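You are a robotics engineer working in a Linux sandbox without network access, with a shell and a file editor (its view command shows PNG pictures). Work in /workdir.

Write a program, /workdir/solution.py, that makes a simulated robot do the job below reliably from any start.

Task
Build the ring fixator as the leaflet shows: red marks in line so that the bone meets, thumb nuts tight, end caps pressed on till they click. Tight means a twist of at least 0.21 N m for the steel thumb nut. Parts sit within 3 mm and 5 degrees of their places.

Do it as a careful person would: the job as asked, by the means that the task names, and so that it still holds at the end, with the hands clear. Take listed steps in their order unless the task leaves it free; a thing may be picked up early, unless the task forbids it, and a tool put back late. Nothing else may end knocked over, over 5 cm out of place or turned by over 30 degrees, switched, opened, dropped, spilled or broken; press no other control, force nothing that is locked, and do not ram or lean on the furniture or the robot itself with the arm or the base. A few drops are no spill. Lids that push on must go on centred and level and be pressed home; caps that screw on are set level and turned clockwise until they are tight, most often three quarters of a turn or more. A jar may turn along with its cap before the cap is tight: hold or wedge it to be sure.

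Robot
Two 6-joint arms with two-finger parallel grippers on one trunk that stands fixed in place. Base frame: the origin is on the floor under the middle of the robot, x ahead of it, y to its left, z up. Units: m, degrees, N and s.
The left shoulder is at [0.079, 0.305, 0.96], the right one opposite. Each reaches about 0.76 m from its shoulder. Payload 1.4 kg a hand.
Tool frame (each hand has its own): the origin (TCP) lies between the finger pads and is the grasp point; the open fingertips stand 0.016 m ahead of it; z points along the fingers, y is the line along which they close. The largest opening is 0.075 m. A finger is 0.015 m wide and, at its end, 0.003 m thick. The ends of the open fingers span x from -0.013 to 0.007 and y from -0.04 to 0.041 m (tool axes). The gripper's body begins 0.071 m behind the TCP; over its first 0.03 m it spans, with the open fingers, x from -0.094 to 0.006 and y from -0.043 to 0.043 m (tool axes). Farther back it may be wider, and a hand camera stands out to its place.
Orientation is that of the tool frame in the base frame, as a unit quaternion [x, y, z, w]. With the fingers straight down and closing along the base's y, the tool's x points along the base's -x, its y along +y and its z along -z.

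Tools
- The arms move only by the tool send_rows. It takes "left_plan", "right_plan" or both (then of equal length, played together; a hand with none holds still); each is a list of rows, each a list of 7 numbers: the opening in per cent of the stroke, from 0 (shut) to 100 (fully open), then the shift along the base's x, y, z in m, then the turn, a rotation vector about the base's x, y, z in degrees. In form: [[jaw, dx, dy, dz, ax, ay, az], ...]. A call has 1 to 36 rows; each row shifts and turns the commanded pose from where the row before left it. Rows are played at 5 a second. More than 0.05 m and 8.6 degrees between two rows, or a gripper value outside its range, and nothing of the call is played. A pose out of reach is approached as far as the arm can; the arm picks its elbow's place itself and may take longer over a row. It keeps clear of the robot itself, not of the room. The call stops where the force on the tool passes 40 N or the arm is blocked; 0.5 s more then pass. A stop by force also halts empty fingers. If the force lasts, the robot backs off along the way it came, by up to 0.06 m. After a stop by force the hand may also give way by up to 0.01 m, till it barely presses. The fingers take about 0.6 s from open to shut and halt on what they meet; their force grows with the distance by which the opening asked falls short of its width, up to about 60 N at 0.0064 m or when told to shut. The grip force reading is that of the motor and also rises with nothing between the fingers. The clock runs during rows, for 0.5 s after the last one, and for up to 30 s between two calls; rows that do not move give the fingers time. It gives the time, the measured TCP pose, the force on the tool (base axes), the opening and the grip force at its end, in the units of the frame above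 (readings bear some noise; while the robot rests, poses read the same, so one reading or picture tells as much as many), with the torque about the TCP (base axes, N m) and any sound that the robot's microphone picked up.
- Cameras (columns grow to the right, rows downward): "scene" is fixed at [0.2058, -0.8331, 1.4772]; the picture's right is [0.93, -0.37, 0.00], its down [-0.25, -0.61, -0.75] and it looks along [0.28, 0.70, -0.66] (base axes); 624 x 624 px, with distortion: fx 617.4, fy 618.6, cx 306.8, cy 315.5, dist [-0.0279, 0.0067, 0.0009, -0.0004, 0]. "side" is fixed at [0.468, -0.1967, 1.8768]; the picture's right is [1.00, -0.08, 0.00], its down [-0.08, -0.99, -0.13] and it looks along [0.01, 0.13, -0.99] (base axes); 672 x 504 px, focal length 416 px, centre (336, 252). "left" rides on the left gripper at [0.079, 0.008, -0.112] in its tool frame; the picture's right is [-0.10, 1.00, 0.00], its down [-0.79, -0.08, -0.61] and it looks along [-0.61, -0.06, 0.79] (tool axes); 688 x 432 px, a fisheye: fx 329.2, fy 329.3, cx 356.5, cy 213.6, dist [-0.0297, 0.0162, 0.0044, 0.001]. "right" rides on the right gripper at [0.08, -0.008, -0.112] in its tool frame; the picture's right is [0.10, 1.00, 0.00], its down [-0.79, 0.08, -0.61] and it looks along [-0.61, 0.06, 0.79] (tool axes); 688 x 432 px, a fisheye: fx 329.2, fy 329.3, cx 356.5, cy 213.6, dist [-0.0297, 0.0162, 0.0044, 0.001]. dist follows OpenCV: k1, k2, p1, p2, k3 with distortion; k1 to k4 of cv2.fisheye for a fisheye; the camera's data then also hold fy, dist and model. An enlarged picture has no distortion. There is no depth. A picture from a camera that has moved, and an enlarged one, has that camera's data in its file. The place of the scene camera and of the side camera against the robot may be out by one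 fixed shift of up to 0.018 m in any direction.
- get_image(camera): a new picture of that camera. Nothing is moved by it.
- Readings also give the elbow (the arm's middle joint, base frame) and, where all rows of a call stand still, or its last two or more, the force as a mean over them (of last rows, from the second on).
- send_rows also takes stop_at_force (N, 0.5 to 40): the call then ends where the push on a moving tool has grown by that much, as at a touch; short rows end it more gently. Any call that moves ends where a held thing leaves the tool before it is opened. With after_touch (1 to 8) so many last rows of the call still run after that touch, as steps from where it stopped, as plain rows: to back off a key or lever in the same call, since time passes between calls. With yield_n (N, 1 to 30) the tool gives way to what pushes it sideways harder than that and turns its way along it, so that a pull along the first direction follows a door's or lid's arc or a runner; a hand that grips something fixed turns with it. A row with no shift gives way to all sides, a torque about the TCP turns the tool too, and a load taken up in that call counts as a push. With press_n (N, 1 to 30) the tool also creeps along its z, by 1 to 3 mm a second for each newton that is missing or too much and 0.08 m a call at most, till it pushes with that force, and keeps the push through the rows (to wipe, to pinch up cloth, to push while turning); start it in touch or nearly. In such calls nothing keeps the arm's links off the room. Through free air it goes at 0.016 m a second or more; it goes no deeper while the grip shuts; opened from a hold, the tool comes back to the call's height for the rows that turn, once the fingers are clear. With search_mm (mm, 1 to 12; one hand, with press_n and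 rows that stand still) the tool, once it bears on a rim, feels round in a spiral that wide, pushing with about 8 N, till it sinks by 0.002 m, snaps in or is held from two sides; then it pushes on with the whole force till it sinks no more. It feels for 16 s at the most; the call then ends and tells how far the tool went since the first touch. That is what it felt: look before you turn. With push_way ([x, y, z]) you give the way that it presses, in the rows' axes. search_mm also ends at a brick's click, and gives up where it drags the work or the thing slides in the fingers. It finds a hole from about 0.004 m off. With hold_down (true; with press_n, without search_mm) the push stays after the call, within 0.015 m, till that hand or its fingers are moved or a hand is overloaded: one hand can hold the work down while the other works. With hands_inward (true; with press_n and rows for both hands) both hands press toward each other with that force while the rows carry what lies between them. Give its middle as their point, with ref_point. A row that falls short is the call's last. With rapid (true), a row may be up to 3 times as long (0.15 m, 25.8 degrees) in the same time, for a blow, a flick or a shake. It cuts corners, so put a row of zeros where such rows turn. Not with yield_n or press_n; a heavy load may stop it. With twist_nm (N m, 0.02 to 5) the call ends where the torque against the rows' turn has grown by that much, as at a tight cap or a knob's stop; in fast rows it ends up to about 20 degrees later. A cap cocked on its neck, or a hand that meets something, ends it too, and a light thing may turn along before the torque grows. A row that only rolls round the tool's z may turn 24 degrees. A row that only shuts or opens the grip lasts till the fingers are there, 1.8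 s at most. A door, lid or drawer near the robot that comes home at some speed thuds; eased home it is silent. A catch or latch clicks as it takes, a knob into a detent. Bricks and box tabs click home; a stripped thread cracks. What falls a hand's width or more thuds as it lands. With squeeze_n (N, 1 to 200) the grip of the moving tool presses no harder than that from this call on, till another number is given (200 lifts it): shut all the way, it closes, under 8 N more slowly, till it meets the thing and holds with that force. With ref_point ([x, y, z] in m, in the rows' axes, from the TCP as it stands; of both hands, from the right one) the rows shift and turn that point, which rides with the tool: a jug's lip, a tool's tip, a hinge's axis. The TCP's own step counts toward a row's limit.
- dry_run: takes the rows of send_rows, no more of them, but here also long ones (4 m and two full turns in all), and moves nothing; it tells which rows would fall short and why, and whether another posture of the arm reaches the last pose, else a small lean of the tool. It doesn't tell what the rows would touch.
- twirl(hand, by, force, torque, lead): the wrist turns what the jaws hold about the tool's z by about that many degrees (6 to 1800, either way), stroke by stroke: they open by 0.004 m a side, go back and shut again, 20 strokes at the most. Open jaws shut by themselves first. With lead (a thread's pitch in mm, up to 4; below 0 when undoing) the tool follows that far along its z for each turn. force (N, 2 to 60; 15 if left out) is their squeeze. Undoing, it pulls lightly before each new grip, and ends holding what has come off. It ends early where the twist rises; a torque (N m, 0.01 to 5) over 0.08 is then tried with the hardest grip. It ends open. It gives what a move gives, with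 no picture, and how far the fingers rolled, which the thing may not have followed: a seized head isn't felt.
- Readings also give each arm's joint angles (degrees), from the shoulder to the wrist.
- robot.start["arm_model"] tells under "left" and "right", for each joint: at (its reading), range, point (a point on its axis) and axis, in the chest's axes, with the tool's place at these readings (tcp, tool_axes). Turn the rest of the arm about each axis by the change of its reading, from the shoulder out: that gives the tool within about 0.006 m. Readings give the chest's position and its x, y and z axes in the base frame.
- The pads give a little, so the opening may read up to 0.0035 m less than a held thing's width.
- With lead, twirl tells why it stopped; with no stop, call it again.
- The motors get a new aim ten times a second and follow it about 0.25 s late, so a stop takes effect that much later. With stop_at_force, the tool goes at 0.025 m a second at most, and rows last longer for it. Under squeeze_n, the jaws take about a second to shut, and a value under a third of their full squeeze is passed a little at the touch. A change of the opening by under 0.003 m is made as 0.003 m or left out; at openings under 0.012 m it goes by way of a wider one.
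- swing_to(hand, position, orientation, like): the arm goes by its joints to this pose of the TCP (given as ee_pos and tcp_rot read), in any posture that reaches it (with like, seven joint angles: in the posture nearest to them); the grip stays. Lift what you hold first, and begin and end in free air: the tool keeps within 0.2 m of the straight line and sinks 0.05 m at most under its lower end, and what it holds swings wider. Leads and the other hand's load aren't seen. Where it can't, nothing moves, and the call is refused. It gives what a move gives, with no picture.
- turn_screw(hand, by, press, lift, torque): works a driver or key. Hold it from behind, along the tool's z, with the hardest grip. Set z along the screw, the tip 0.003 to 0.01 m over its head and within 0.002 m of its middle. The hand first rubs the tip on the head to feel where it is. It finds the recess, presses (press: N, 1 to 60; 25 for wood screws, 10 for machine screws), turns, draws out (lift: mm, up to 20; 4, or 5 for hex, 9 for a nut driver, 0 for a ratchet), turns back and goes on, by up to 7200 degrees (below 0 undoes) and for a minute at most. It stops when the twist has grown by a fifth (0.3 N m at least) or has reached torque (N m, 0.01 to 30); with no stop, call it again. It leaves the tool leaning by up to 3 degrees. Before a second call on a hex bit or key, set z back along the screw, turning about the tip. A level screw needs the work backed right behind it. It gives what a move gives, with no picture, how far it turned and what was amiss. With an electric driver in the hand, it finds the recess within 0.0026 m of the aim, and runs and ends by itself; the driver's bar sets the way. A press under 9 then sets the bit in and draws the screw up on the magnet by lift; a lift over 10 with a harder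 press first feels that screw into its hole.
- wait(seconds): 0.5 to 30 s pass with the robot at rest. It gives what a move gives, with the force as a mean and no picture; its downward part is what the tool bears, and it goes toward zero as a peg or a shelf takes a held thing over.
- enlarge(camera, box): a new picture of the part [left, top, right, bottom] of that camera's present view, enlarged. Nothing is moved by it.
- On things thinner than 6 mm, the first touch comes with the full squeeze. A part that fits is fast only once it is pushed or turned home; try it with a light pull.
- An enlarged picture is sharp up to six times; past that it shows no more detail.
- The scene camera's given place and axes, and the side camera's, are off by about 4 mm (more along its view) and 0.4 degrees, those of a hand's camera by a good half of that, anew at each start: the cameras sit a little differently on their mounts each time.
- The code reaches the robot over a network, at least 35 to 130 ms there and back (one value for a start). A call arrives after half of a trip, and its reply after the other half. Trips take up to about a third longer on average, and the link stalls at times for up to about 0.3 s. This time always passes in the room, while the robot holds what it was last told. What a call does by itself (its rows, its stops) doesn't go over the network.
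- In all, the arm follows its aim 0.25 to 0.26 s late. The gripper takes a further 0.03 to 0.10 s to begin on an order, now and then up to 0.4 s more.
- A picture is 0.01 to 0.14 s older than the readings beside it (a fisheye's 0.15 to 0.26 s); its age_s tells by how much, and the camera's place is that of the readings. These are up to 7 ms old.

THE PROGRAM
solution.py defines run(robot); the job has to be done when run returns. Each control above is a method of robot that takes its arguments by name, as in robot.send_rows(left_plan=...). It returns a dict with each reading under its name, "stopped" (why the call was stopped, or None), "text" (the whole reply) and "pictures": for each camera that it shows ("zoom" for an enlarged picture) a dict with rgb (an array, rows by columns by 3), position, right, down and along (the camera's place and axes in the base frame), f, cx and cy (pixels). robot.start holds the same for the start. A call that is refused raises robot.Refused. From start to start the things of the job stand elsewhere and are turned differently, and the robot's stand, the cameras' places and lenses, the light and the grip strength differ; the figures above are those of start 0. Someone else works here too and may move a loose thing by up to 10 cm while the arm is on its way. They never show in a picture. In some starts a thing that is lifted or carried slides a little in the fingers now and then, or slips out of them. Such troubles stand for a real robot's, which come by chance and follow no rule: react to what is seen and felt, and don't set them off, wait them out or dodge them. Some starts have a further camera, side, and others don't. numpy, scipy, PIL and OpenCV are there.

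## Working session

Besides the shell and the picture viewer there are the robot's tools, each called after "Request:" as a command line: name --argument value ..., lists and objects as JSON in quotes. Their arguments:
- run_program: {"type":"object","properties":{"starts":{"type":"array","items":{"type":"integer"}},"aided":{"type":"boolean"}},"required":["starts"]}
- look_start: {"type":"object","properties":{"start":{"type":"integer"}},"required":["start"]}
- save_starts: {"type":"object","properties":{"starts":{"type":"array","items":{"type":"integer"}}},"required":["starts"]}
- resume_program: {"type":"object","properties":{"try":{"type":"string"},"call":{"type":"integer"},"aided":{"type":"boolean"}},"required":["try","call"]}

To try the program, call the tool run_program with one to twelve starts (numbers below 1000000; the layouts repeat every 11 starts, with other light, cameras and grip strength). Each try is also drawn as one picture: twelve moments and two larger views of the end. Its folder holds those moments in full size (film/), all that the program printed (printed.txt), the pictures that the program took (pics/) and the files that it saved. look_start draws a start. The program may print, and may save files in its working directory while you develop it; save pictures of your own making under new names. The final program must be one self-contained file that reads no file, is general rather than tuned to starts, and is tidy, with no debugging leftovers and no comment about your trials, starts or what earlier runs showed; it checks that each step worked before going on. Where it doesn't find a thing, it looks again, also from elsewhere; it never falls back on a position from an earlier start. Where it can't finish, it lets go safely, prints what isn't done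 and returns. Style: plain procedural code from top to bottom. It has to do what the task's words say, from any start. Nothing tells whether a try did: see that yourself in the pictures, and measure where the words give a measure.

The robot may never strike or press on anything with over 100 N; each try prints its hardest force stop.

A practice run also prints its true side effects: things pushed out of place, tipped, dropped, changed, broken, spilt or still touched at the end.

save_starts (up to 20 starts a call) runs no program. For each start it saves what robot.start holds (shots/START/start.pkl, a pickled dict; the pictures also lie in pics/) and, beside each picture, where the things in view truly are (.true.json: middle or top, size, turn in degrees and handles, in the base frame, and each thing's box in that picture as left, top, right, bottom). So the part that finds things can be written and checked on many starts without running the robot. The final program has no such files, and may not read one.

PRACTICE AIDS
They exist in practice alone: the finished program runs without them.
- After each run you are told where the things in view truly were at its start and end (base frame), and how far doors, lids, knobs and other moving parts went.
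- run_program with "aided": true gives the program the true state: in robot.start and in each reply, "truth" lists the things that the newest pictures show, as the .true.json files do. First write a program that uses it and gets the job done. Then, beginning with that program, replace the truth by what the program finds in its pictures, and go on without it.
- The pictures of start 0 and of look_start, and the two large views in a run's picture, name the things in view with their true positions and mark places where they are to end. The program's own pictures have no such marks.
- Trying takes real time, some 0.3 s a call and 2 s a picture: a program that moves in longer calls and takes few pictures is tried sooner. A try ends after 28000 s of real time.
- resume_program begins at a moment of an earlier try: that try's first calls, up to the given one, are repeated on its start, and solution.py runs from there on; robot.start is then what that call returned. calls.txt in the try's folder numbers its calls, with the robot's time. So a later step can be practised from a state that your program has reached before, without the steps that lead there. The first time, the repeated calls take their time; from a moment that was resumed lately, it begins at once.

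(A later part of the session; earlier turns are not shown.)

```bash
cd /workdir && cat src/65_find* src/66_survey*
```

```text
# ---------------------------------------------------------------- finding the base and learning the arms' errors

def view_pose(target, heading, steep, distance, below, roll=0.0):
    """A tool pose from which the camera looks down at target at that steepness and sees it so far below the fingers."""
    R = grip_pose(np.zeros(3), heading, (90 - steep + below - 37.6) * DEG)[:3, :3] @ turns(2, roll * DEG)
    eye = target - distance * polar(np.cos(steep * DEG), heading, -np.sin(steep * DEG))
    return pose(R, eye - R @ [0.079, 0, -0.112])


def bearing(arm, p):
    return np.arctan2(*(p - arm['root'])[1::-1])


def find_view(job, arm, target, heading, steep, distance, below=16, roll=0):
    """A pose for looking at target, as near to the one asked as the arm allows, or None."""
    aside = wrap(heading - bearing(arm, target))
    changes = itertools.product((0, 0.2, 0.4, 0.7, 1), (0, -6, 6, -12, 12, -18, 18, -24, 24), np.arange(0, 0.25, 0.025))
    for k, more, back in sorted(changes, key=lambda c: 0.5 * c[0] * abs(aside) / DEG + abs(c[1]) + 250 * c[2]):
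        view = view_pose(target, heading - k * aside, np.clip(steep + more, 16, 80), distance + back, below, roll)
        lift = headroom(job, arm, view)
        if lift < 0.07 and leeway(arm, shifted(view, UP * lift)) > 7 * DEG:
            return shifted(view, UP * lift)
    return None


def look_at(job, arm, *view):
    T = find_view(job, arm, *view)
    try:
        if T is not None:
            travel(job, arm, T)
    except Mishap:
        return False
    return T is not None


def round_scores(field, colour, cell, radii, band):
    """At each place of a top view: how well circles of these radii meet its edges, times the colour's share of the band between two radii."""
    x, y = np.meshgrid(*[np.arange(-(n := int(max(radii) / cell) + 5), n + 1) * cell] * 2)
    r, a = np.hypot(x, y), np.arctan2(y, x)
    rims = sum(np.exp(-0.5 * ((r - s) / (1.25 * cell)) ** 2) for s in radii)
    band = np.float32((r >= band[0]) & (r < band[1]))
    edges = sum(cv2.filter2D(field[..., i], -1, np.float32(rims * f(2 * a) / rims.sum())) for i, f in enumerate((np.cos, np.sin)))
    return edges * cv2.filter2D(np.float32(colour), -1, band / band.sum())


def ring_guesses(pic, colour, planes, half, scales):
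    """Rings of that colour on these planes, the likeliest first: the poses of their upper faces, turned by their red marks."""
    eye, guesses = pic['pose'][:3, 3], []
    for plane in planes:
        X, view, seen = face_view(pic, plane, half, 0.002)
        names = colour_names(view)
        field = edge_field(view, 0.02) * cv2.erode(np.uint8(seen), np.ones((5, 5)))[..., None]
        for scale in scales:
            scores = round_scores(field, names[colour] & seen, 0.002, (0.05 * scale, 0.07 * scale), 0.06 * scale + np.array([-0.007, 0.007]))
            middle = X[np.unravel_index(scores.argmax(), scores.shape)]
            mark = X[names['red'] & seen & (np.abs(np.linalg.norm(X - middle, axis=2) - scale * 0.06) < 0.012)]
            if scores.max() > 0.2 and len(mark) >= 8:
                away = (middle - np.median(mark, axis=0)) @ plane[:3, :3]
                guesses.append((scores.max(), pose(plane[:3, :3] @ turns(2, np.arctan2(away[1], away[0])), eye + (middle - eye) / scale)))
    return [T for _, T in sorted(guesses, key=lambda guess: -guess[0])]


def base_outline(base):
    return apply(base, np.vstack([polar(0.085, np.arange(8) * np.pi / 4, 0.02), RODS + UP * ROD_TOP]))


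def sight_base(pic, guesses):
    """The bare base's pose as this picture shows it, or None."""
    best = None, 0.6
    for guess in guesses:
        found, _ = slide(pic, guess, base_edges, 50, (0.96, 0.98, 1, 1.02, 1.04), 2.5)
        best = max(best, fit([pic], found, base_edges, [0.01] * 3 + [0.05] * 3, (24, 16, 12, 12, 8, 8, 5, 3, 2, 2)), key=lambda found: found[1])
        if best[1] > 0.8:
            break
    return best[0]


def base_guesses(pic, near, half):
    plane = upright(np.r_[near[:2], TABLE_GUESS + BASE_RING_Z])
    return [shifted(ring, -UP * BASE_RING_Z) for ring in ring_guesses(pic, 'grey', [plane], half, np.linspace(0.88, 1.12, 7))]


def learn_errors(job, arm, sightings, base_is_known):
    """Fits the arm's errors, and if need be the base's place, to sightings: (reading, slack, base in the camera's axes)."""
    guess = job['base']

    def base_of(x):
        return guess if base_is_known else guess @ upright(x[25:28], x[28])

    def misses(x):
        rows = []
        for read, slack, seen in sightings:
            trial = dict(arm, errors=x[:25], slack=slack)
            rows.append(untwist(inv(true_pose(trial, read)) @ base_of(x) @ inv(seen) @ inv(mount(trial))))
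        rows = np.array(rows) / ([0.0003] * 3 + [0.0015] * 3)
        rows /= (1 + (rows ** 2).sum(1, keepdims=True) / 60) ** 0.25
        return np.r_[rows.ravel(), (x[:25] - ERROR_MEAN) / ERROR_SPREAD, x[25:] / 0.1]

    x = least_squares(misses, np.r_[arm['errors'], np.zeros(4)], x_scale=0.001, max_nfev=15).x
    arm['errors'], job['base'] = x[:25], base_of(x)
    job['table'] = job['base'][2, 3]


def search_base(job, arm):
    """Looks over the table until the base shows, and gives its rough pose as the hand's camera has it."""
    for x, y in ((0.52, 0.04), (0.52, 0.25), (0.52, -0.2), (0.64, 0.0), (0.42, 0.0)):
        target = np.array([x, y, TABLE_GUESS + BASE_RING_Z])
        if look_at(job, arm, target, 0.6 * bearing(arm, target), 55, 0.44):
            guesses = base_guesses(photo(job, arm), target, 0.36)
            if guesses:
                return min(guesses, key=lambda T: abs(T[2, 3] - TABLE_GUESS))
    raise Unfinished('the base is not in sight')


def calibrate(job, arm):
    """Looks at the base from all sides, and learns from that where the hand and its camera truly are."""
    base_is_known, sightings = job['base'] is not None, []
    if not base_is_known:
        job['base'] = search_base(job, arm)
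    for aside, steep, distance, below, roll in CALIBRATION_VIEWS:
        target = apply(job['base'], UP * 0.06)
        if not look_at(job, arm, target, bearing(arm, target) + aside * DEG, steep, distance, below, roll):
            continue
        guesses = (base_guesses(photo(job, arm), target, 0.16) if len(sightings) < 2 else []) + [job['base']]
        pic = photo(job, arm, base_outline(guesses[0]))
        found = sight_base(pic, guesses)
        if found is not None:
            sightings.append((pic['read'], arm['slack'], inv(pic['pose']) @ found))
            learn_errors(job, arm, sightings, base_is_known)
    if len(sightings) < 5:
        raise Unfinished('the base could not be seen well enough')
    arm['doubt'] = 0.012


# ---------------------------------------------------------------- finding the parts

def outline_of(T, r, z0, z1):
    return apply(T, np.vstack([polar(r, np.arange(8) * np.pi / 4, z) for z in (z0, z1)]))


def free_turn(kind, spread):
    return spread if 'ring' in kind or kind == 'thumb nut' else 1e-4


def colour_share(pic, kind, T):
    """How much of what should be a part's top and side has its colour."""
    part = PARTS[kind]
    if 'ring' in kind:
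        X = polar(0.066, np.arange(36) * np.pi / 18, RING_T)
    else:
        toward = np.arctan2(*apply(inv(T), pic['pose'][:3, 3])[1::-1])
        X = polar((part['r'] + part['bore']) / 2, toward + np.linspace(-1.5, 1.5, 12), part['height'] - 0.003 * (kind == 'end cap'))
        if part['colour'] != 'pale':
            X = np.vstack([X, polar(part['r'], toward, np.linspace(0.003, part['height'] - 0.003, 12))])
    uv = project(pic, apply(T, X))
    shown = inside(pic, uv) & (sample(pic['covered'], uv) == 0)
    return (colour_names(sample(pic['soft'], uv))[part['colour']] & shown).sum() / max(shown.sum(), 6)


def in_full_view(pic, edges, T):
    return len(image_edges(pic, inv(pic['pose']) @ T, edges)[0]) / len(edges(apply(inv(T), pic['pose'][:3, 3]))[0])


def best_places(scores, floor, count):
    peaks = np.argwhere((scores == cv2.dilate(scores, np.ones((15, 15)))) & (scores > floor))
    return sorted(map(tuple, peaks), key=lambda peak: -scores[peak])[:count]


def standing_guesses(job, pic, kind, centre, half):
    """Places at which a small part of this kind may be standing; each place is given as a list of poses."""
    part, cell = PARTS[kind], 0.0008
    top = part['height'] - 0.003 * (kind == 'end cap')
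    X, view, seen = face_view(pic, upright(np.r_[centre[:2], job['table'] + TRAY_T + top]), half, cell)
    field = edge_field(view, 0.012) * cv2.erode(np.uint8(seen), np.ones((5, 5)))[..., None]
    radii = (part['r'], part['bore']) if part['bore'] else (part['r'],)
    scores = round_scores(field, colour_names(view)[part['colour']] & seen, cell, radii, (part['bore'] + 0.001, part['r'] - 0.001))
    return [[upright(X[peak] - UP * top)] for peak in best_places(scores, 0.15, 8)]


def lying_guesses(job, pic, kind, centre, half):
    """Places at which a coloured part of this kind may be lying on its side."""
    part, cell = PARTS[kind], 0.001
    X, view, seen = face_view(pic, upright(np.r_[centre[:2], job['table'] + 0.7 * TRAY_T + part['r']]), half, cell)
    colour = np.float32(colour_names(view)[part['colour'].replace('dark', 'black')] & seen)
    x, y = np.meshgrid(*[np.arange(-45, 46) * cell] * 2)
    headings, scores = np.arange(24) * np.pi / 24, []
    for a in headings:
        beyond = np.maximum(np.abs(x * np.cos(a) + y * np.sin(a)) - part['height'] / 2, np.abs(y * np.cos(a) - x * np.sin(a)) - part['r'])
        body, rim = np.float32(beyond < -0.0005), np.float32((beyond > 0.003) & (beyond < 0.008))
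        scores.append(cv2.filter2D(colour, -1, body / body.sum() - rim / rim.sum()))
    scores, guesses = np.array(scores), []
    for peak in best_places(scores.max(0), 0.45, 6):
        if kind == 'end cap':
            likely = np.arange(24) * np.pi / 12
        else:
            likely = headings[scores[:, peak[0], peak[1]].argmax()] + np.array([-5, 0, 5]) * DEG
        guesses.append([leaning(X[peak], np.pi / 2, a) @ upright(-UP * part['height'] / 2) for a in likely])
    return guesses


def tipped_ring_guesses(job, pic, kind, centre, half):
    """Places at which a ring of this kind may be lying aslant."""
    X, view, seen = face_view(pic, upright(np.r_[centre[:2], job['table'] + 0.035]), half, 0.003)
    coloured = X[colour_names(view)[PARTS[kind]['colour']] & seen]
    if len(coloured) < 300:
        return []
    planes = [leaning(np.median(coloured, axis=0), lean * DEG, a * DEG) for lean in (10, 20, 30) for a in range(0, 360, 600 // lean)]
    return [[T @ upright(-UP * RING_T)] for T in ring_guesses(pic, PARTS[kind]['colour'], planes, 0.11, (1,))[:3]]


def match(pic, kind, guesses, pixels, spread):
    """Lays a part's model on the picture near the best of the guesses: its pose there, and the share of its edges that are met."""
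    edges, standing = part_edges(kind), is_upright(guesses[0])
    starts = [T @ upright([0, 0, 0], k * TOOTH / 4) for T in guesses for k in range(4 if kind == 'thumb nut' else 1)]
    scales = 1 + np.linspace(-1, 1, 7) * min(0.06, 2 * spread / np.linalg.norm(starts[0][:3, 3] - pic['pose'][:3, 3]))
    T, _ = max((slide(pic, T, edges, int(min(pixels, 110)), scales) for T in starts), key=lambda found: found[1])
    lean = 0.1 if not standing else 0.03 if 'ring' in kind else 0.01
    halves = (8, 5, 5, 3, 2, 2) if standing else (16, 12, 8, 8, 5, 5, 3, 2, 2)
    T, share = fit([pic], T, edges, [spread] * 3 + [lean, lean, free_turn(kind, 0.05)], halves)
    return upright(T[:3, 3], yaw_of(T)) if is_upright(T) else T, share


def middle_of(kind, T):
    return apply(T, UP * (0 if 'ring' in kind else PARTS[kind]['height'] / 2))


def recognise(pic, kind, guesses):
    """The thing that the picture shows near one of these poses, or None."""
    lying = guesses[0][2, 2] < 0.5
    T, share = match(pic, kind, guesses, 12, 0.004 if lying else 0.002)
    if share < (0.58 if lying else 0.72) or colour_share(pic, kind, T) < 0.6:
        return None
    whole = in_full_view(pic, part_edges(kind), T) > (0.6 if 'ring' in kind else 0.99 if lying else 0.9)
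    if 'ring' not in kind:
        ray = middle_of(kind, T) - pic['pose'][:3, 3]
        T = shifted(T, ray * (middle_of(kind, guesses[0]) - middle_of(kind, T))[2] / ray[2])
    return dict(kind=kind, pose=T, share=share - 0.15 * lying, whole=whole, placed=False, rod=None, fast='rest' not in PARTS[kind])


def spot(job, pic, centre, half):
    """The loose parts within half of centre that this picture shows; toppled ones are looked for once something has gone wrong."""
    things, found = [], []
    if job['failed']:
        cover(pic, [outline_of(job['base'], 0.075, 0, ROD_TOP)])
    for kind, part in PARTS.items():
        if 'ring' in kind:
            top = upright(np.r_[centre[:2], job['table'] + STAND_TOP + RING_T])
            guesses = [[shifted(T, -UP * RING_T)] for T in ring_guesses(pic, part['colour'], [top], half + 0.07, (1,))]
            guesses += tipped_ring_guesses(job, pic, kind, centre, half + 0.07) if job['failed'] else []
        else:
            guesses = standing_guesses(job, pic, kind, centre, half)
            guesses += lying_guesses(job, pic, kind, centre, half) if job['failed'] and part['colour'] != 'pale' else []
        things += [thing for poses in guesses if (thing := recognise(pic, kind, poses))]
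    taken = dict(pic, covered=np.zeros_like(pic['covered']))
    for thing in sorted(things, key=lambda thing: -thing['share'] - ('ring' in thing['kind'])):
        if not sample(taken['covered'], project(pic, middle_of(thing['kind'], thing['pose'])[None])).any():
            cover(taken, blocks_of(thing['kind'], thing['pose']))
            found += [thing] * int(thing['whole'])
    return found


def bare_spots(job, pic, centre):
    """Those of the spots round which this picture shows nothing but the table's top."""
    X, view, seen = face_view(pic, upright(np.r_[centre[:2], job['table']]), 0.2, 0.002)
    steps = np.linalg.norm(cv2.morphologyEx(cv2.GaussianBlur(view, (0, 0), 1), cv2.MORPH_GRADIENT, np.ones((3, 3))), axis=2)
    usual = np.median(view[seen], axis=0) if seen.any() else np.ones(3)
    plain = seen & (steps < 0.045) & (np.linalg.norm(view / np.linalg.norm(view, axis=2)[..., None] - unit(usual), axis=2) < 0.035)
    room = 0.002 * cv2.distanceTransform(np.pad(np.uint8(plain), 1), cv2.DIST_L2, 5)[1:-1, 1:-1]
    places = X[room > 0.032][:, :2]
    return {spot for spot in SPOTS if (np.abs(places - spot).max(1) < 0.002).any()}


def loose(job, kind):
    return [thing for thing in job['things'] if thing['kind'] == kind and not thing['placed']]


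def missing(job, kind):
    return (1 if 'ring' in kind else 3) - sum(thing['kind'] == kind for thing in job['things'])


def forget(job, things):
    job['things'] = [thing for thing in job['things'] if not any(thing is other for other in things)]


def clash(a, b):
    """Whether two sightings would have their parts in each other's way."""
    A, B = (apply(t['pose'], np.linspace(0, UP * PARTS[t['kind']]['height'] * ('ring' not in t['kind']), 9)) for t in (a, b))
    return np.linalg.norm((A[:, None] - B)[..., :2], axis=2).min() < 0.7 * (PARTS[a['kind']]['r'] + PARTS[b['kind']]['r'])


def note_place(job, thing):
    """Notes where a part has been; under an upright ring there is a stand, and in an upright spacer there may be a peg."""
    T = thing['pose']
    job['used'].append(upright(middle_of(thing['kind'], T)))
    for name, word, reach in (('stands', 'ring', 0.04), ('pegs', 'spacer', 0.01)):
        if word in thing['kind'] and is_upright(T):
            job[name] = [other for other in job[name] if apart(other, T) > reach] + [T]


def remember(job, thing):
    """Adds a loose part to those known, unless likelier ones have its place or make up the number."""
    kind, middle = thing['kind'], upright(middle_of(thing['kind'], thing['pose']))
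    rivals = [other for other in job['things'] if not other['placed'] and clash(other, thing)]
    if missing(job, kind) == 0 and not any(other['kind'] == kind for other in rivals):
        rivals += sorted(loose(job, kind), key=lambda other: other['share'])[:1] or [thing]
    doubt = 0.1 * sum(apart(T, middle) < 0.035 for T in job['failed'])
    if apart(job['base'], middle) > 0.08 and thing['share'] - doubt > 0.35 and all(other['share'] < thing['share'] for other in rivals):
        forget(job, rivals)
        job['things'].append(thing)
        note_place(job, thing)


def all_known(job):
    return not any(missing(job, kind) for kind in PARTS)


def look_over(job, place, aside, steep):
    for arm in sorted(job['arms'].values(), key=lambda arm: arm['side'] * (job['base'][1, 3] - place[1])):
        if look_at(job, arm, place, bearing(arm, place) + aside * DEG * arm['side'], steep, 0.34):
            pic = photo(job, arm, outline_of(upright(place), 0.13, -0.02, 0.02), 0)
            job['bare'] |= bare_spots(job, pic, place)
            for thing in spot(job, pic, place, 0.16):
                remember(job, thing)
            return


def survey(job, near):
    """Looks over the table, the nearest places first and then from other sides, until all parts are accounted for."""
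    for aside, steep, places in SURVEY_ROUNDS:
        tiles = [np.array([x, job['base'][1, 3] + side * y, job['table'] + 0.02]) for x, y in places for side in (1, -1)]
        while tiles and not all_known(job):
            near = tiles.pop(int(np.argmin([np.hypot(*(tile - near)[:2]) for tile in tiles])))
            look_over(job, near, aside, steep)


def look_again(job, near):
    """Forgets the loose parts round that place, and looks for them there from all sides and then elsewhere."""
    forget(job, [thing for thing in job['things'] if not thing['placed'] and apart(thing['pose'], near) < 0.1])
    for i, (aside, steep) in enumerate(CLOSE_LOOKS):
        if i < 2 or not all_known(job):
            look_over(job, np.r_[near[:2, 3], job['table'] + 0.02], aside, steep)
    survey(job, near[:3, 3])
```

```bash
cd /workdir && cat src/70_handle*
```

```text
# ---------------------------------------------------------------- picking up

def blocks_of(kind, T):
    """A part as convex blocks, a little larger than it is."""
    part = PARTS[kind]
    if 'ring' not in kind:
        return [outline_of(T, part['r'] + 0.002, -0.001, part['height'])]
    cuts = [[polar(r, a, z) for r in (0.0485, 0.072) for z in (-0.0005, RING_T + 0.0005)] for a in np.arange(25) * np.pi / 12]
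    return [apply(T, a + b) for a, b in zip(cuts, cuts[1:])] + [outline_of(T, part['width'] / 2 + 0.002, -part['hang'], part['height'])]


def picture_of(job, arm, kind, T, margin):
    part = PARTS[kind]
    return photo(job, arm, outline_of(T, part['r'] + margin, -margin, part['height'] + margin))


def locate(job, arm, thing, margin):
    """Measures a part's pose anew, if it is within margin of where it was last seen."""
    kind, T = thing['kind'], thing['pose']
    pic = picture_of(job, arm, kind, T, margin)
    T, share = match(pic, kind, [T], pic['f'] * margin / np.linalg.norm(T[:3, 3] - pic['pose'][:3, 3]), 0.005)
    if share < (0.6 if is_upright(T) else 0.5) or colour_share(pic, kind, T) < (0.5 if share < 0.85 else 0.2):
        raise Unseen('the %s is not where it was' % kind)
    thing.update(pose=T, share=1.0)


def check_hold(job, arm):
    """Measures how the part sits in the fingers."""
    kind, held = arm['load']['kind'], arm['held']
    edges = part_edges(kind)
    pic = picture_of(job, arm, kind, tool(arm) @ held, 0.007)
    pic['covered'][:] = 0
    cover(pic, [apply(pic['tool'], b) for b in gripper_blocks(arm['opening'] - 0.003)[:-1]])
    best = None, 0.55
    for pitch in (0, -4, 4, -9, 9):
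        T = pic['tool'] @ upright(GRIP_POINT) @ twist([0, 0, 0, 0, pitch * DEG, 0]) @ upright(-GRIP_POINT) @ held
        T, _ = slide(pic, T, edges, int(pic['f'] * 0.05), (0.98, 0.99, 1, 1.01, 1.02))
        T, share = fit([pic], T, edges, [0.002] * 3 + [0.03, 0.03, free_turn(kind, 0.05)], (8, 8, 5, 3, 2, 2))
        best = max(best, (T, share - 0.004 * abs(pitch)), key=lambda found: found[1])
        if share > 0.88:
            break
    if best[0] is None:
        raise Unseen('the %s does not show in the fingers' % kind)
    arm['held'] = inv(pic['tool']) @ best[0]


def grasp(job, arm, thing, heading, tilt, gape=GAPE):
    """Takes hold of a part, after a look from above it and another from between the fingers."""
    kind, part, known = thing['kind'], PARTS[thing['kind']], thing['pose']
    job['site'] = known
    arm['jaw'] = part['width'] + gape + 0.006
    travel(job, arm, shifted(grip_on(kind, known, heading, tilt), UP * 0.04))
    locate(job, arm, thing, 0.018)
    costs = gripping_costs(job, arm, kind, thing['pose'], tilt, obstacles(job, thing))
    if np.linalg.norm(untwist(inv(known) @ thing['pose'])[:5] * [1, 1, 1, 0.05, 0.05]) > 0.007:
        if costs[np.abs(HEADINGS - heading) < (4 if is_upright(known) else 20) * DEG].min() == np.inf:
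            raise Mishap('the %s has been shifted' % kind)
    arm['jaw'] = part['width'] + gape
    straddle(job, arm, grip_on(kind, thing['pose'], heading, tilt))
    with contextlib.suppress(Unseen):
        locate(job, arm, thing, 0.005)
    if np.linalg.norm(apply(tool(arm), GRIP_POINT) - grip_place(kind, thing['pose'])) > 0.0018:
        settle(job, arm, grip_on(kind, thing['pose'], heading, tilt), 0.001, 0.001)
    held = inv(tool(arm)) @ thing['pose']
    held[1, 3] -= apply(held, UP * part['grip'])[1]
    set_jaw(job, arm, 0, 1, squeeze_n=200)
    if abs(arm['opening'] + 0.0017 - part['width']) > 0.005:
        raise Mishap('the fingers did not close on the %s' % kind)
    arm.update(held=held, load=thing)


def pick_up(job, way):
    arm, thing = way['arm'], way['thing']
    thing['pose'] = way['start']
    grasp(job, arm, thing, way['pick'], way['tilt'])
    note_place(job, thing)
    glide(job, arm, shifted(tool(arm), UP * (0.025 + PARTS[thing['kind']]['hang'])), 0.012, rest=0)


def held_at(arm, T, heading):
    """The pose T for the held part; any but a ring is spun about its own axis to give the hand that heading."""
    if 'ring' in arm['load']['kind']:
        return T
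    wanted, given = polar(1, heading + np.pi / 2) @ T[:3, :3], arm['held'][1, :3]
    return T @ upright([0, 0, 0], np.arctan2(wanted[1], wanted[0]) - np.arctan2(given[1], given[0]))


def let_go(job, arm, width):
    """Eases the hand's push, opens and goes up."""
    T = tool(arm)
    glide(job, arm, T, rest=0)
    arm.update(held=None, load=None)
    set_jaw(job, arm, width, 4)
    rise = max(0.01, job['table'] + ROD_TOP + 0.025 - T[2, 3]) if apart(T, job['base']) < 0.1 else 0.03
    glide(job, arm, shifted(T, UP * rise), 0.015, rest=0)


# ---------------------------------------------------------------- putting on the rods

def rods_edges(job):
    """The model of what still shows of the rods."""
    tops = [max([BASE_RING_Z] + [PARTS[t['kind']]['seat'] + (RING_T if t['rod'] is None else PARTS[t['kind']]['height'])
                                for t in job['things'] if t['placed'] and t['rod'] in (None, rod)]) for rod in range(3)]
    return combined([lambda eye, p=p, top=top: rod_edges(eye, p, top) for p, top in zip(RODS, tops) if top < ROD_TOP - 0.005], bone_of(job))


def bone_of(job):
    """Radius and top of the bone as far as it is built."""
    rings = [PARTS[t['kind']] for t in job['things'] if t['placed'] and t['rod'] is None]
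    return max([(0.012, BASE_RING_Z + 0.012)] + [(part['width'] / 2, part['seat'] + part['height']) for part in rings])


def frame_edges(job):
    """The model of the fixator's top storey: the last ring, what sits on it, and the rods."""
    placed = [t for t in job['things'] if t['placed']]
    floor = max([BASE_RING_Z - RING_T] + [PARTS[t['kind']]['seat'] for t in placed if t['rod'] is None])
    models = [raised(ring_edges, UP * floor), rods_edges(job)]
    for t in placed:
        if PARTS[t['kind']]['seat'] > floor and t['kind'] != 'thumb nut':
            models.append(raised(part_edges(t['kind']), RODS[t['rod']] + UP * PARTS[t['kind']]['seat']))
    return combined(models, bone_of(job))


def sight_frame(job, pic):
    """The fixator's pose as this picture has it, or None."""
    frame, spread = frame_edges(job), [0.003] * 3 + [0.002] * 3
    starts = job['base'], slide(pic, job['base'], frame, 30, (0.99, 1, 1.01))[0]
    T, share = max((fit([pic], T, frame, spread, (8, 5, 3, 2)) for T in starts), key=lambda found: found[1])
    T, _ = fit([pic], T, rods_edges(job), [0.0005] * 3 + [0.002] * 3, (3, 2, 2))
    return T if share > 0.5 else None


def line_up(job, way, rod):
    """Brings the held part just over the tip of its rod; gives the part's pose for when it is level with that tip."""
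    arm, kind = way['arm'], way['thing']['kind']
    place = UP * ROD_TOP + (0 if rod is None else RODS[rod])
    mouth = held_at(arm, job['base'] @ upright(place), way['place'])
    on_base = inv(job['base']) @ mouth
    above = shifted(mouth, UP * 0.014) @ inv(arm['held'])
    if apart(tool(arm), above) > 0.02:
        travel(job, arm, above)
    else:
        glide(job, arm, above, rest=2)
    check_hold(job, arm)
    for _ in range(3):
        settle(job, arm, shifted(mouth, UP * 0.004) @ inv(arm['held']), 0.0008, 0.002, 3)
        pic = photo(job, arm, apply(job['base'], np.vstack([RODS + UP * z for z in (0.13, ROD_TOP)])), 20)
        cover(pic, blocks_of(kind, pic['tool'] @ arm['held']))
        seen = sight_frame(job, pic)
        mouth = mouth if seen is None else seen @ on_base
        off = inv(mouth) @ tool(arm) @ arm['held']
        miss = np.hypot(*off[:2, 3]) + (rod is None) * 0.06 * abs(yaw_of(off))
        if miss < 0.0009:
            break
    if miss > 0.004:
        raise Mishap('the %s cannot be brought over its place' % kind)
    return mouth


def depth_on(arm, mouth):
    """Where the held part is, seen from the rod's tip."""
    return (tool(arm) @ arm['held'])[:3, 3] - mouth[:3, 3]


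def push_down(arm, mouth, d, force, sideways=0):
    return command(arm, shifted(mouth, d) @ inv(arm['held']), sideways - UP * force)


def find_hole(job, arm, mouth):
    """Presses the part lightly on the tip and, if need be, rubs it to and fro there until it sinks; tells whether it is on."""
    play(job, arm, [push_down(arm, mouth, UP * z, f) for z, f in ((0.002, 0), (0, 0), (-0.001, 0.6), (-0.001, 1.2), (-0.001, 1.8), (-0.001, 1.8))])
    d, rub = depth_on(arm, mouth), 0.5
    for k in range(16):
        if d[2] < -0.004 or np.hypot(*d[:2]) > 0.006:
            break
        goal = polar(0.0015 + 0.0001 * k, 0.76 * np.pi * k, d[2] - 0.001)
        toward = unit((goal - d) * [1, 1, 0])
        play(job, arm, [push_down(arm, mouth, d + s * (goal - d), 2.5, s * rub * toward) for s in (0.33, 0.67, 1, 1)])
        d = depth_on(arm, mouth)
        rub = np.clip(rub + 400 * (goal - d) @ toward, 0, 5)
    return d[2] < -0.004 and np.hypot(*d[:2]) < 0.006


def slide_down(job, arm, mouth, depth):
    """Guides the part down its rod, step by step as it follows, and harder where it sticks."""
    line, stalls = depth_on(arm, mouth) * [1, 1, 0], 0
    while stalls < 3:
        z = depth_on(arm, mouth)[2]
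        if z < 0.001 - depth:
            break
        step = min(0.016, depth + z)
        play(job, arm, [push_down(arm, mouth, line + UP * (z - k * step), 0.6 + stalls) for k in (0.25, 0.5, 0.75, 1)])
        stalls = stalls + 1 if z - depth_on(arm, mouth)[2] < 0.25 * step else 0


def put_on(job, way, rod):
    """Threads the held part on its rod, takes it down as far as the hand can go, and lets go."""
    arm, kind = way['arm'], way['thing']['kind']
    part = PARTS[kind]
    for _ in range(4):
        mouth = line_up(job, way, rod)
        if find_hole(job, arm, mouth):
            slide_down(job, arm, mouth, ROD_TOP - part['seat'] - way['drop'] - part.get('rest', 0))
            if kind == 'end cap':
                way['thing']['fast'] = press_cap(job, arm, mouth)
            let_go(job, arm, part['width'] + EASE)
            return
    raise Mishap('the %s does not go on' % kind)


def height_on_rod(job, arm, kind, rod):
    """How far over its seat a part of this kind is on the rod, as the hand's camera shows it just now, or None."""
    part, edges = PARTS[kind], part_edges(kind)
    pic = photo(job, arm, outline_of(job['base'], 0.07, max(part['seat'] - 0.045, 0.02), ROD_TOP + 0.006), 10)
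    seen = sight_frame(job, pic)
    seat = (job['base'] if seen is None else seen) @ inv(job['base']) @ seat_of(job, kind, rod)
    if rod is not None:
        pic = picture_of(job, arm, kind, seat, 0.012) if part['height'] < 0.02 else pic
    turns_of = [upright([0, 0, 0], k * TOOTH / 4) for k in range(4 if kind == 'thumb nut' else 1)]
    starts = [shifted(seat, UP * z) @ turn for z in np.arange(0, ROD_TOP - part['seat'], 0.001) for turn in turns_of]
    start = max(starts, key=lambda T: agreement(pic, T, edges))
    T, share = fit([pic], start, edges, [0.0004, 0.0004, 0.002, 0.005, 0.005, free_turn(kind, 0.03)], (5, 3, 2, 2))
    return T[2, 3] - seat[2, 3] if share > 0.55 and colour_share(pic, kind, T) > 0.5 else None


def inspect(job, arm, kind, rod, heading):
    """Looks, from several sides if need be, how far over its seat the part is on the rod; None if it is not there."""
    target, heights = apply(seat_of(job, kind, rod), UP * PARTS[kind]['height'] / 2), []
    for aside, steep in ((0, 32), (35, 40), (-35, 40), (70, 30), (-70, 30)):
        if look_at(job, arm, target, heading + aside * DEG, steep, 0.24):
            z = height_on_rod(job, arm, kind, rod)
            heights += [] if z is None else [z]
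            if heights and (heights[-1] < PARTS[kind].get('rest', 0) + 0.002 or len(heights) > 1):
                break
    return min(heights, default=None)


# ---------------------------------------------------------------- end caps and thumb nuts

def press_cap(job, arm, mouth):
    """Presses the held cap down, harder and harder, until it clicks."""
    force, arm['heard'] = 2, ''
    while force < 32 and not any(sound in arm['heard'] for sound in ('snap', 'click')):
        z = depth_on(arm, mouth)[2]
        play(job, arm, [push_down(arm, mouth, UP * z, force + more) for more in (1.5, 3, 3)])
        force += 3
    z = depth_on(arm, mouth)[2]
    play(job, arm, [push_down(arm, mouth, UP * z, f) for f in np.linspace(force, 0, 8)])
    return any(sound in arm['heard'] for sound in ('snap', 'click'))


def widest_swing(job, nut, rod):
    """The arm, its tilt and the first and last heading for the longest stroke round this nut."""
    p, points, best = apply(seat_of(job, 'thumb nut', rod), UP * NUT_GRIP), obstacles(job, nut), (0,)
    for arm, tilt in itertools.product(job['arms'].values(), TILTS):
        free = (lowest_grip(job, p, tilt, PARTS['thumb nut']['width'] + GAPE, points) <= p[2]) & (reach(arm, p, tilt, 0.045) > 9 * DEG)
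        ends = np.flatnonzero(np.diff(np.r_[0, free & (np.abs(HEADINGS) < 125 * DEG), 0])).reshape(-1, 2)
        for i, j in ends:
            worth = HEADINGS[j - 1] - HEADINGS[i] - 0.5 * abs(tilt - 35 * DEG)
            if worth > best[0]:
                best = worth, arm, tilt, HEADINGS[j - 1] - 2 * DEG, HEADINGS[i] + 2 * DEG
    if best[0] < 20 * DEG:
        raise Unfinished('there is no room to turn the thumb nut')
    return best[1:]


def swing(job, arm, p, tilt, first, last, push=0.0, rest=0):
    """Turns the hand about the upright line through p, from one heading to the other."""
    headings = np.linspace(first, last, int(abs(last - first) / (8 * DEG)) + 2)[1:].tolist() + [last] * rest
    play(job, arm, [command(arm, grip_pose(p, heading, tilt), -UP * push) for heading in headings])


def tighten(job, nut, rod):
    """Screws the nut down stroke by stroke, and goes on in small steps once it bears, until the twist is high enough."""
    part = PARTS['thumb nut']
    arm, tilt, first, last = widest_swing(job, nut, rod)
    arm['jaw'] = part['width'] + GAPE
    p, lowest, peaks = apply(nut['pose'], UP * NUT_GRIP), job['table'] + part['seat'] + NUT_GRIP, [0]
    travel(job, arm, grip_pose(p + UP * 0.035, first, tilt))
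    straddle(job, arm, grip_pose(p, first, tilt))
    for _ in range(int(9 * 2 * np.pi / (first - last)) + 3):
        heading, twists = first, []
        set_jaw(job, arm, 0, 1, squeeze_n=50)
        if abs(arm['opening'] + 0.0015 - part['width']) > 0.004:
            raise Mishap('the fingers did not close on the thumb nut')
        while heading > last + DEG and (len(twists) < 3 or np.mean(twists[-3:]) < AIM_NM):
            bears = max(twists + peaks[-1:]) > SEATED_NM
            step = 4 * DEG if bears else (first - last) / np.ceil((first - last) / (45 * DEG))
            swing(job, arm, p, tilt, heading, max(heading - step, last), 1.5, 3 * bears)
            heading = max(heading - step, last)
            twists.append(arm['torque'][2])
        peaks.append(np.convolve([0, 0] + twists, np.ones(3) / 3).max())
        if peaks[-1] >= AIM_NM or min(peaks[-2:]) >= TIGHT_NM:
            nut['fast'] = True
            let_go(job, arm, part['width'] + GAPE)
            return
        set_jaw(job, arm, part['width'] + GAPE, 3)
        p[2] = max(p[2] - PITCH * (first - last) / (2 * np.pi), lowest)
        swing(job, arm, p, tilt, heading, first, rest=1)
    raise Mishap('the thumb nut does not get tight')
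```

```bash
cd /workdir && cat src/80_main* dbg.py e20.py build.py
```

```text
# ---------------------------------------------------------------- setting parts aside

def free_spots(job, near):
    """The bare spots that are well clear of the fixator, the stands and wherever parts have been; the nearest first."""
    taken = [(job['base'], 0.14)] + [(T, 0.12) for T in job['stands']] + [(T, 0.055) for T in job['used']]
    spots = [upright([x, y, job['table']]) for x, y in sorted(job['bare'])]
    return sorted((spot for spot in spots if all(apart(spot, T) > r for T, r in taken)), key=lambda spot: apart(spot, near))[:30]


def standing_places(job, thing):
    """Where a part may be stood: a ring on an empty stand, any other on the table."""
    if 'ring' not in thing['kind']:
        return free_spots(job, thing['pose'])
    rings = [other['pose'] for other in job['things'] if 'ring' in other['kind'] and other is not thing and not other['placed']]
    empty = [T for T in job['stands'] if all(apart(T, ring) > 0.14 for ring in rings)]
    return [T @ upright([0, 0, 0], a * DEG) for T in empty for a in (0, -30, 30, -60, 60, -90, 90, 180)]


def lying_places(job, thing):
    """Where a part may be laid so that it is easy to take it from there and to stand it up, and what that will cost."""
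    kind, part, points, places = thing['kind'], PARTS[thing['kind']], obstacles(job, thing), []
    for spot, a in itertools.product(free_spots(job, thing['pose']), np.arange(12) * np.pi / 6):
        T = leaning(spot[:3, 3] + UP * part['r'], np.pi / 2, a) @ upright(-UP * part['height'] / 2)
        places.append((T, min(gripping_costs(job, arm, kind, T, 60 * DEG, points).min() for arm in job['arms'].values())))
    return sorted(places, key=lambda place: place[1])[:12]


def set_down(job, arm, goal, heading):
    """Puts the held part down at goal."""
    thing, T = arm['load'], held_at(arm, goal, heading)
    job['site'] = T
    travel(job, arm, shifted(T, UP * (0.02 + PARTS[thing['kind']]['hang'])) @ inv(arm['held']))
    with contextlib.suppress(Unseen):
        check_hold(job, arm)
    settle(job, arm, shifted(T, UP * 0.004) @ inv(arm['held']), 0.001, 0.002, 2)
    slide_down(job, arm, T, 0.004)
    thing['pose'] = pose(T[:3, :3], (tool(arm) @ arm['held'])[:3, 3])
    job['used'].append(thing['pose'])
    let_go(job, arm, PARTS[thing['kind']]['width'] + GAPE)


def put_aside(job, arm):
    """Stands the held part on a free spot; a ring, or a part that cannot be stood as it is held, goes back to where it was."""
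    thing = arm['load']
    tilt, points = np.arctan2(-arm['held'][0, 2], -arm['held'][2, 2]), obstacles(job, thing)
    for T in ([] if 'ring' in thing['kind'] else free_spots(job, thing['pose'])) + [thing['pose']]:
        costs = gripping_costs(job, arm, thing['kind'], T, tilt, points)
        if costs.min() < 10:
            break
    set_down(job, arm, T, HEADINGS[costs.argmin()])


def way_to_stand(job, things, rod):
    """The easiest way to stand one of these things where a hand can take it on to its place, or None."""
    others = dict(job, things=[thing for thing in job['things'] if thing is not things[0]])
    ways = [(T, way_to_rod(others, [dict(things[0], pose=T)], rod)) for T in standing_places(job, things[0])]
    return way_to_spot(job, things, [(T, way['cost']) for T, way in ways if way is not None])


def way_to_clear(job, things):
    """A way to get a toppled one of these things into the open, or else to get a neighbour out of the way, or None."""
    def gap(other):
        return min(apart(other['pose'], thing['pose']) for thing in things)

    others = [thing for thing in job['things'] if not thing['placed'] and 'ring' not in thing['kind'] and gap(thing) < 0.14]
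    for thing in sorted(others, key=gap):
        if not is_upright(thing['pose']):
            way = way_to_spot(job, [thing], lying_places(job, thing))
        else:
            way = gap(thing) > 0 and way_to_spot(job, [thing], [(T, 0) for T in standing_places(job, thing)], TILTS)
        if way:
            return way
    return None


def empty_hands(job):
    """Leaves a held part on its rod if it is there, else puts it aside; opens hands that are shut."""
    for arm, _ in itertools.product(job['arms'].values(), range(3)):
        try:
            if arm['load'] is not None:
                T = tool(arm) @ arm['held']
                if apart(T, job['base']) > 0.07 or T[2, 3] > job['table'] + ROD_TOP - 0.004:
                    put_aside(job, arm)
            if arm['jaw'] == 0:
                let_go(job, arm, arm['opening'] + GAPE)
        except Mishap as mishap:
            print('While freeing the hands, %s.' % mishap)


# ---------------------------------------------------------------- the job

def find_way(job, kind, rod):
    """A way to bring a part of this kind to its place; where there is no easy one, parts are first moved about on the table."""
    unsearched = list(FRONT_STRIP)
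    if not loose(job, kind):
        survey(job, job['base'][:3, 3])
    for _ in range(8 if loose(job, kind) else 0):
        way = way_to_rod(job, loose(job, kind), rod)
        if way is not None and (way['cost'] <= EASY or rod is None):
            return way
        move = way_to_stand(job, loose(job, kind), rod)
        if way is not None and (move is None or move['cost'] > min(way['cost'], 1.5 * EASY)):
            return way
        move = move or way_to_clear(job, loose(job, kind))
        if move is None and not unsearched:
            break
        if move is None:
            while unsearched:
                look_over(job, np.r_[unsearched.pop(), job['table'] + 0.02], 0, 62)
        else:
            pick_up(job, move)
            set_down(job, move['arm'], move['goal'], move['place'])
    raise Unfinished('no %s is to be found that can be brought to its place' % kind)


def recover(job, mishap):
    """Notes what has failed, and frees the hands; gives the place of the hand at the time."""
    print('Trying again: %s.' % mishap)
    job['failed'].append(tool(job['busy']))
    empty_hands(job)
    return job['failed'][-1]


def bring(job, kind, rod):
    """Gets a part of this kind on the rod; gives the way it came and how far over its seat it is."""
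    for _ in range(8):
        way, hand = None, job['base']
        try:
            way = find_way(job, kind, rod)
            pick_up(job, way)
            put_on(job, way, rod)
        except Mishap as mishap:
            hand = recover(job, mishap)
        z = inspect(job, way['arm'], kind, rod, way['place']) if way is not None and apart(hand, job['base']) < 0.12 else None
        if z is not None:
            return way, z
        look_again(job, job['site'])
    raise Unfinished('no %s could be put on' % kind)


def press_home(job, thing, rod):
    """Takes hold of a part that is on its rod but not home, and pushes it down."""
    part, points, best = PARTS[thing['kind']], obstacles(job, thing), (np.inf,)
    for arm, tilt in itertools.product(job['arms'].values(), TILTS):
        costs, drops = placing_costs(job, arm, thing['kind'], rod, tilt, points)
        costs = costs + 0.15 * abs(tilt / DEG - 35) + 1000 * drops
        if costs.min() < best[0]:
            best = costs.min(), arm, tilt, HEADINGS[costs.argmin()], drops[costs.argmin()]
    if best[0] == np.inf:
        raise Unfinished('the %s is stuck out of reach' % thing['kind'])
    _, arm, tilt, heading, drop = best
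    grasp(job, arm, thing, heading, tilt, EASE + 0.002)
    mouth = upright(np.r_[thing['pose'][:2, 3], job['table'] + ROD_TOP], yaw_of(thing['pose']))
    slide_down(job, arm, mouth, ROD_TOP - part['seat'] - drop - part.get('rest', 0))
    if thing['kind'] == 'end cap':
        thing['fast'] = press_cap(job, arm, mouth)
    let_go(job, arm, part['width'] + EASE)


def install(job, kind, rod):
    """Brings a part to its seat, makes it fast if it is a nut or cap, and sees that it is so."""
    way, z = bring(job, kind, rod)
    thing = way['thing']
    for _ in range(5):
        if z is None:
            break
        if z < 0.002 and thing['fast']:
            thing.update(placed=True, rod=rod, pose=seat_of(job, kind, rod))
            return
        thing['pose'] = shifted(seat_of(job, kind, rod), UP * z)
        try:
            if kind == 'thumb nut' and z < PARTS[kind]['rest'] + 0.003:
                tighten(job, thing, rod)
            else:
                press_home(job, thing, rod)
        except Mishap as mishap:
            recover(job, mishap)
        z = inspect(job, way['arm'], kind, rod, way['place'])
    raise Unfinished('the %s does not go home' % kind)


def build(job, steps):
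    for arm in job['arms'].values():
        calibrate(job, arm)
    survey(job, tool(job['arms']['right'])[:3, 3])
    while steps:
        install(job, *steps[0])
        steps.pop(0)


def run(robot):
    job = new_job(robot)
    steps = [(kind, rod) for kind in PARTS for rod in ([None] if 'ring' in kind else range(3))]
    try:
        build(job, steps)
        print('The fixator is built.')
    except (Unfinished, Mishap, robot.Refused) as trouble:
        print('Stopped: %s. Not done: %s.' % (trouble, ', '.join(kind for kind, _ in steps)))
        empty_hands(job)
    for arm in job['arms'].values():
        try:
            park(job, arm)
        except Mishap as mishap:
            print('While clearing the hands, %s.' % mishap)
import pickle, time, copy, traceback, sys, os
from PIL import Image
np.set_printoptions(precision=4, suppress=True, linewidth=200)
DBG = dict(n=0, log=[], clock=0, fits=[], job=None, depth=0, save='all')
class Spy:
    def __init__(s, robot): s._r = robot; s.start = robot.start; s.Refused = robot.Refused
    def __getattr__(s, name):
        f = getattr(s._r, name)
        def call(**kw):
            r = f(**kw); DBG['n'] += 1; DBG['clock'] = r.get('clock', DBG['clock'])
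            DBG['log'].append((DBG['n'], name, kw, {k: v for k, v in r.items() if k not in ('pictures',)}))
            if 'truth' in r: DBG['truth'] = r['truth']
            if r.get('stopped'): say('STOPPED: %s' % r['stopped'])
            for l in r.get('text', '').split('\n'):
                if l.split(':')[0] not in r and l.strip() and 'joints allow' not in l and name not in ('get_image', 'enlarge'): say('TEXT ' + l[:200])
            for k in r:
                if 'sound' in k or 'heard' in k or 'reach' in k: say('%s: %s' % (k.upper(), r[k]))
            return r
        return call
TRACE = open('trace.txt', 'w')
def say(*a): print('[%d %.0fs]' % (DBG['n'], DBG['clock']), *a, file=TRACE, flush=True)
def slim(job):
    j = {k: v for k, v in job.items() if k != 'robot'}; j = copy.deepcopy(j)
    for a in j['arms'].values(): a['lens'] = dict(a['lens'], rgb=np.zeros((432, 688, 0), np.uint8))
    return j
def keep(pic, tag, job=None, **extra):
    ok, jpg = cv2.imencode('.png', pic['rgb'], [cv2.IMWRITE_PNG_COMPRESSION, 3])
    pickle.dump((dict({k: v for k, v in pic.items() if k not in ('soft', 'field', 'rgb', 'covered')}, png=jpg, cov=cv2.imencode('.png', pic['covered'])[1]), slim(job) if job else None, extra), open('p_%s.pkl' % tag, 'wb'))
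def checkpoint(job, tag):
    pickle.dump((DBG['n'], slim(job)), open('ck_%s.pkl' % tag, 'wb')); say('checkpoint', tag)
def save_log(): pickle.dump(DBG['log'], open('log.pkl', 'wb'))
def restore(robot, f):
    n, job = pickle.load(open(f, 'rb')); job['robot'] = Spy(robot); DBG['n'] = n; DBG['job'] = job
    for a in job['arms'].values(): a['lens'] = dict(a['lens'], rgb=np.zeros((432, 688, 3), np.uint8))
    return job
def mm(v): return (np.asarray(v) * 1000).round(1)
def pp(T): x = untwist(T); return '%s mm %s deg' % (mm(x[:3]), (x[3:] / DEG).round(1))
def st(arm): return 'F %s Tq %s op %.1f' % (arm['force'], arm['torque'], arm['opening'] * 1000)
def hook(name, before=None, after=None):
    f = globals()[name]
    def g(*a, **k):
        state = before(*a, **k) if before else None
        try: r = f(*a, **k)
        except (Mishap, Unfinished) as e:
            if not getattr(e, 'told', 0): say('!! %s in %s: %s' % (type(e).__name__, name, e)); e.told = 1
            if after and name in ('locate', 'check_hold'): after(None, state, *a, **k)
            raise
        if after: after(r, state, *a, **k)
        return r
    globals()[name] = g
def fresh(*a, **k): DBG['fits'] = []
def shot(tag, fits=None, **extra):
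    fits = DBG['fits'] if fits is None else fits
    if not fits: return 0
    pic, T, edges, share = max(fits, key=lambda f: f[3])
    X, uv, n = image_edges(pic, inv(pic['pose']) @ T, edges)
    keep(pic, '%04d_%s' % (DBG['n'], tag), DBG['job'], T=T, uv=uv, share=share, **extra)
    return round(float(share), 2)
hook('fit', after=lambda r, s, pics, T, edges, *a, **k: DBG['fits'].append((pics[0], r[0], edges, r[1])))
hook('new_job', after=lambda r, s, robot: DBG.update(job=r))
hook('learn_errors', after=lambda r, s, job, arm, sightings, known: arm.update(sightings=sightings))
def cal_after(r, s, job, arm):
    rows = np.array([untwist(inv(true_pose(dict(arm, slack=sl), read)) @ job['base'] @ inv(C) @ inv(mount(arm))) for read, sl, C in arm['sightings']])
    x = arm['errors']; DBG['fits'] = []
    say('calibrated', arm['hand'], len(rows), 'rms', (rows.std(0) * ([1000] * 3 + [57.3] * 3)).round(2), 'off', (x[:6] / DEG).round(1), 'base', job['base'][:3, 3], round(yaw_of(job['base']) / DEG, 2))
hook('calibrate', after=cal_after)
hook('spot', after=lambda r, s, job, pic, c, half: (fresh(), keep(pic, '%04d_spot' % DBG['n'], job, centre=c), say('spot', c, [(t['kind'], round(float(t['share']), 2)) for t in r])))
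hook('survey', after=lambda r, s, job, near: say('surveyed', all_known(job), [(t['kind'], t['pose'][:3, 3].round(3).tolist()) for t in job['things'] if not t['placed']]))
hook('locate', lambda job, arm, thing, m: (fresh(), thing['pose'])[1],
     lambda r, s, job, arm, thing, m: say(' locate', shot('locate', kind=thing['kind']), mm(thing['pose'][:3, 3] - s[:3, 3]), 'colour %.2f' % (colour_share(DBG['fits'][-1][0], thing['kind'], DBG['fits'][-1][1]) if DBG['fits'] else -1)))
hook('check_hold', lambda job, arm: (fresh(), arm['held'])[1], lambda r, s, job, arm: say(' hold', shot('hold'), pp(inv(s) @ arm['held']), 'op', mm(arm['opening'])))
def frame_after(r, s, job, pic):
    say(' frame', shot('frame', DBG['fits'][:2]), None if r is None else mm(apply(r, UP * ROD_TOP) - apply(job['base'], UP * ROD_TOP))); fresh()
hook('sight_frame', fresh, frame_after)
hook('height_on_rod', None, lambda r, s, job, arm, kind, rod: say(' height', shot('height', DBG['fits'][-1:]), None if r is None else mm(r), 'colour %.2f' % colour_share(DBG['fits'][-1][0], kind, DBG['fits'][-1][1])))
hook('pick_up', lambda job, w: say('pick', w['thing']['kind'], w['arm']['hand'], w['thing']['pose'][:3, 3], 'tilt/pick/place/drop/cost', np.round([w['tilt'] / DEG, w['pick'] / DEG, w.get('place', 0) / DEG, w.get('drop', 0) * 1000, w.get('cost', 0)])),
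     lambda r, s, job, w: say(' picked', st(w['arm'])))
hook('settle', after=lambda r, s, job, arm, T, *a: r or say(' unsettled', mm(T[:3, 3] - tool(arm)[:3, 3]), (arm['trim'] / DEG).round(2)))
hook('line_up', after=lambda r, s, job, way, rod: say(' lined up', pp(inv(r) @ tool(way['arm']) @ way['arm']['held'])))
hook('find_hole', lambda *a: DBG['n'], lambda r, s, job, arm, mouth: say(' hole', r, 'rubs', DBG['n'] - s - 1, mm(depth_on(arm, mouth))))
hook('slide_down', after=lambda r, s, job, arm, mouth, depth: say(' slid', mm(depth_on(arm, mouth)), 'of', mm(depth), st(arm)))
hook('press_cap', lambda *a: DBG['n'], lambda r, s, job, arm, mouth: say(' cap', r, 'force', 2 + 3 * (DBG['n'] - s - 1), mm(depth_on(arm, mouth)), st(arm)))
hook('widest_swing', after=lambda r, s, *a: say(' swing', r[0]['hand'], np.round(np.array(r[1:]) / DEG)))
def swing_after(r, s, job, arm, p, tilt, first, last, push=0, rest=0):
    if push: DBG.setdefault('tw', []).append(float(arm['torque'][2]))
    elif DBG.get('tw'): say('  twists', DBG.pop('tw'))
hook('swing', after=swing_after)
hook('tighten', after=lambda r, s, *a: say('  last twists', DBG.pop('tw', None)))
for name in ('press_home', 'set_down', 'put_aside', 'look_again', 'empty_hands', 'recover'): hook(name, lambda *a, name=name: say('>>', name))
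def way_text(w): return 'None' if not w else '%s %s lean %.0f tilt %.0f pick %.0f place %.0f drop %.0f cost %.1f goal %s lean %.0f' % (w['thing']['kind'], w['arm']['hand'], lean_of(w['start'])[0] / DEG, w['tilt'] / DEG, w['pick'] / DEG, w['place'] / DEG, w['drop'] * 1000, w['cost'], w['goal'][:3, 3].round(3), lean_of(w['goal'])[0] / DEG)
for name in ('way_to_stand', 'way_to_clear'): hook(name, None, lambda r, s, *a, name=name: say('>>', name, way_text(r)))
hook('play'); hook('grasp'); hook('put_on'); hook('bring'); hook('find_way')
hook('install', lambda job, kind, rod: (checkpoint(job, '%s%s' % (kind.replace(' ', '_'), '' if rod is None else rod)), save_log()))
main = run
def run(robot):
    pickle.dump(robot.start, open('start.pkl', 'wb'))
    try: main(Spy(robot))
    except Exception: traceback.print_exc(file=TRACE); traceback.print_exc()
    print('calls', DBG['n'], 'clock', DBG['clock']); TRACE.flush()
    save_log()
def go_on(robot, ck):
    job = restore(robot, ck)
    steps = [(kind, rod) for kind in PARTS for rod in ([None] if 'ring' in kind else range(3))][sum(t['placed'] for t in job['things']):]
    return job, steps
RNG = np.random.default_rng(); LEFT = {'short spacer': 3, 'long spacer': 3, 'blue ring': 1, 'gold ring': 1, 'collar': 1, 'end cap': 3}
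_pick, _line = pick_up, line_up
def pick_up(job, way):
    _pick(job, way); kind = way['thing']['kind']
    if LEFT.get(kind, 0) > 0 and is_upright(way['start']) and RNG.random() < 0.6: LEFT[kind] -= 1; DBG['slip'] = way['arm']['hand'] + '_plan'
def line_up(job, way, rod):
    mouth = _line(job, way, rod); e = polar(RNG.uniform(0.001, 0.0022), RNG.random() * 6.28)
    say(' error put in', mm(e)); return shifted(mouth, e)
class Slipper:
    def __init__(s, r): s._r = r; s.start = r.start; s.Refused = r.Refused
    def __getattr__(s, name): return getattr(s._r, name)
    def send_rows(s, **kw):
        key = DBG.get('slip')
        if key not in kw or len(kw[key]) < 11: return s._r.send_rows(**kw)
        DBG['slip'] = None; k = int(RNG.integers(3, 10)); rows = kw[key]
        say('SLIP at row', k)
        r = s._r.send_rows(**{key: rows[:k - 2] + [[100] + r[1:] for r in rows[k - 2:k + 1]] + [[100] + [0] * 6] * 3 + [[0] * 7] * 8})
        return dict(r, stopped='slip put in')
def main(robot):
    job = new_job(Slipper(robot))
    steps = [(kind, rod) for kind in PARTS for rod in ([None] if 'ring' in kind else [0] if kind == 'thumb nut' else range(3))]
    try: build(job, steps); print('built')
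    except Unfinished as e: print('Stopped', e, steps[0]); empty_hands(job)
    for arm in job['arms'].values(): park(job, arm)
_print = print
def print(*a, **k):
    if k or not str(a[0]).startswith('Trying again'): _print(*a, **k)
import glob,sys
def source(extra=(), skip=()):
    fs=[f for f in sorted(glob.glob('/workdir/src/[0-9]*.py')) if not any(s in f for s in skip)]
    return ''.join(open(f).read() for f in fs)+''.join('\n\n'+open('/workdir/'+e).read() for e in extra)
if __name__=='__main__':
    open('/workdir/solution.py','w').write(source(sys.argv[1:]))
```

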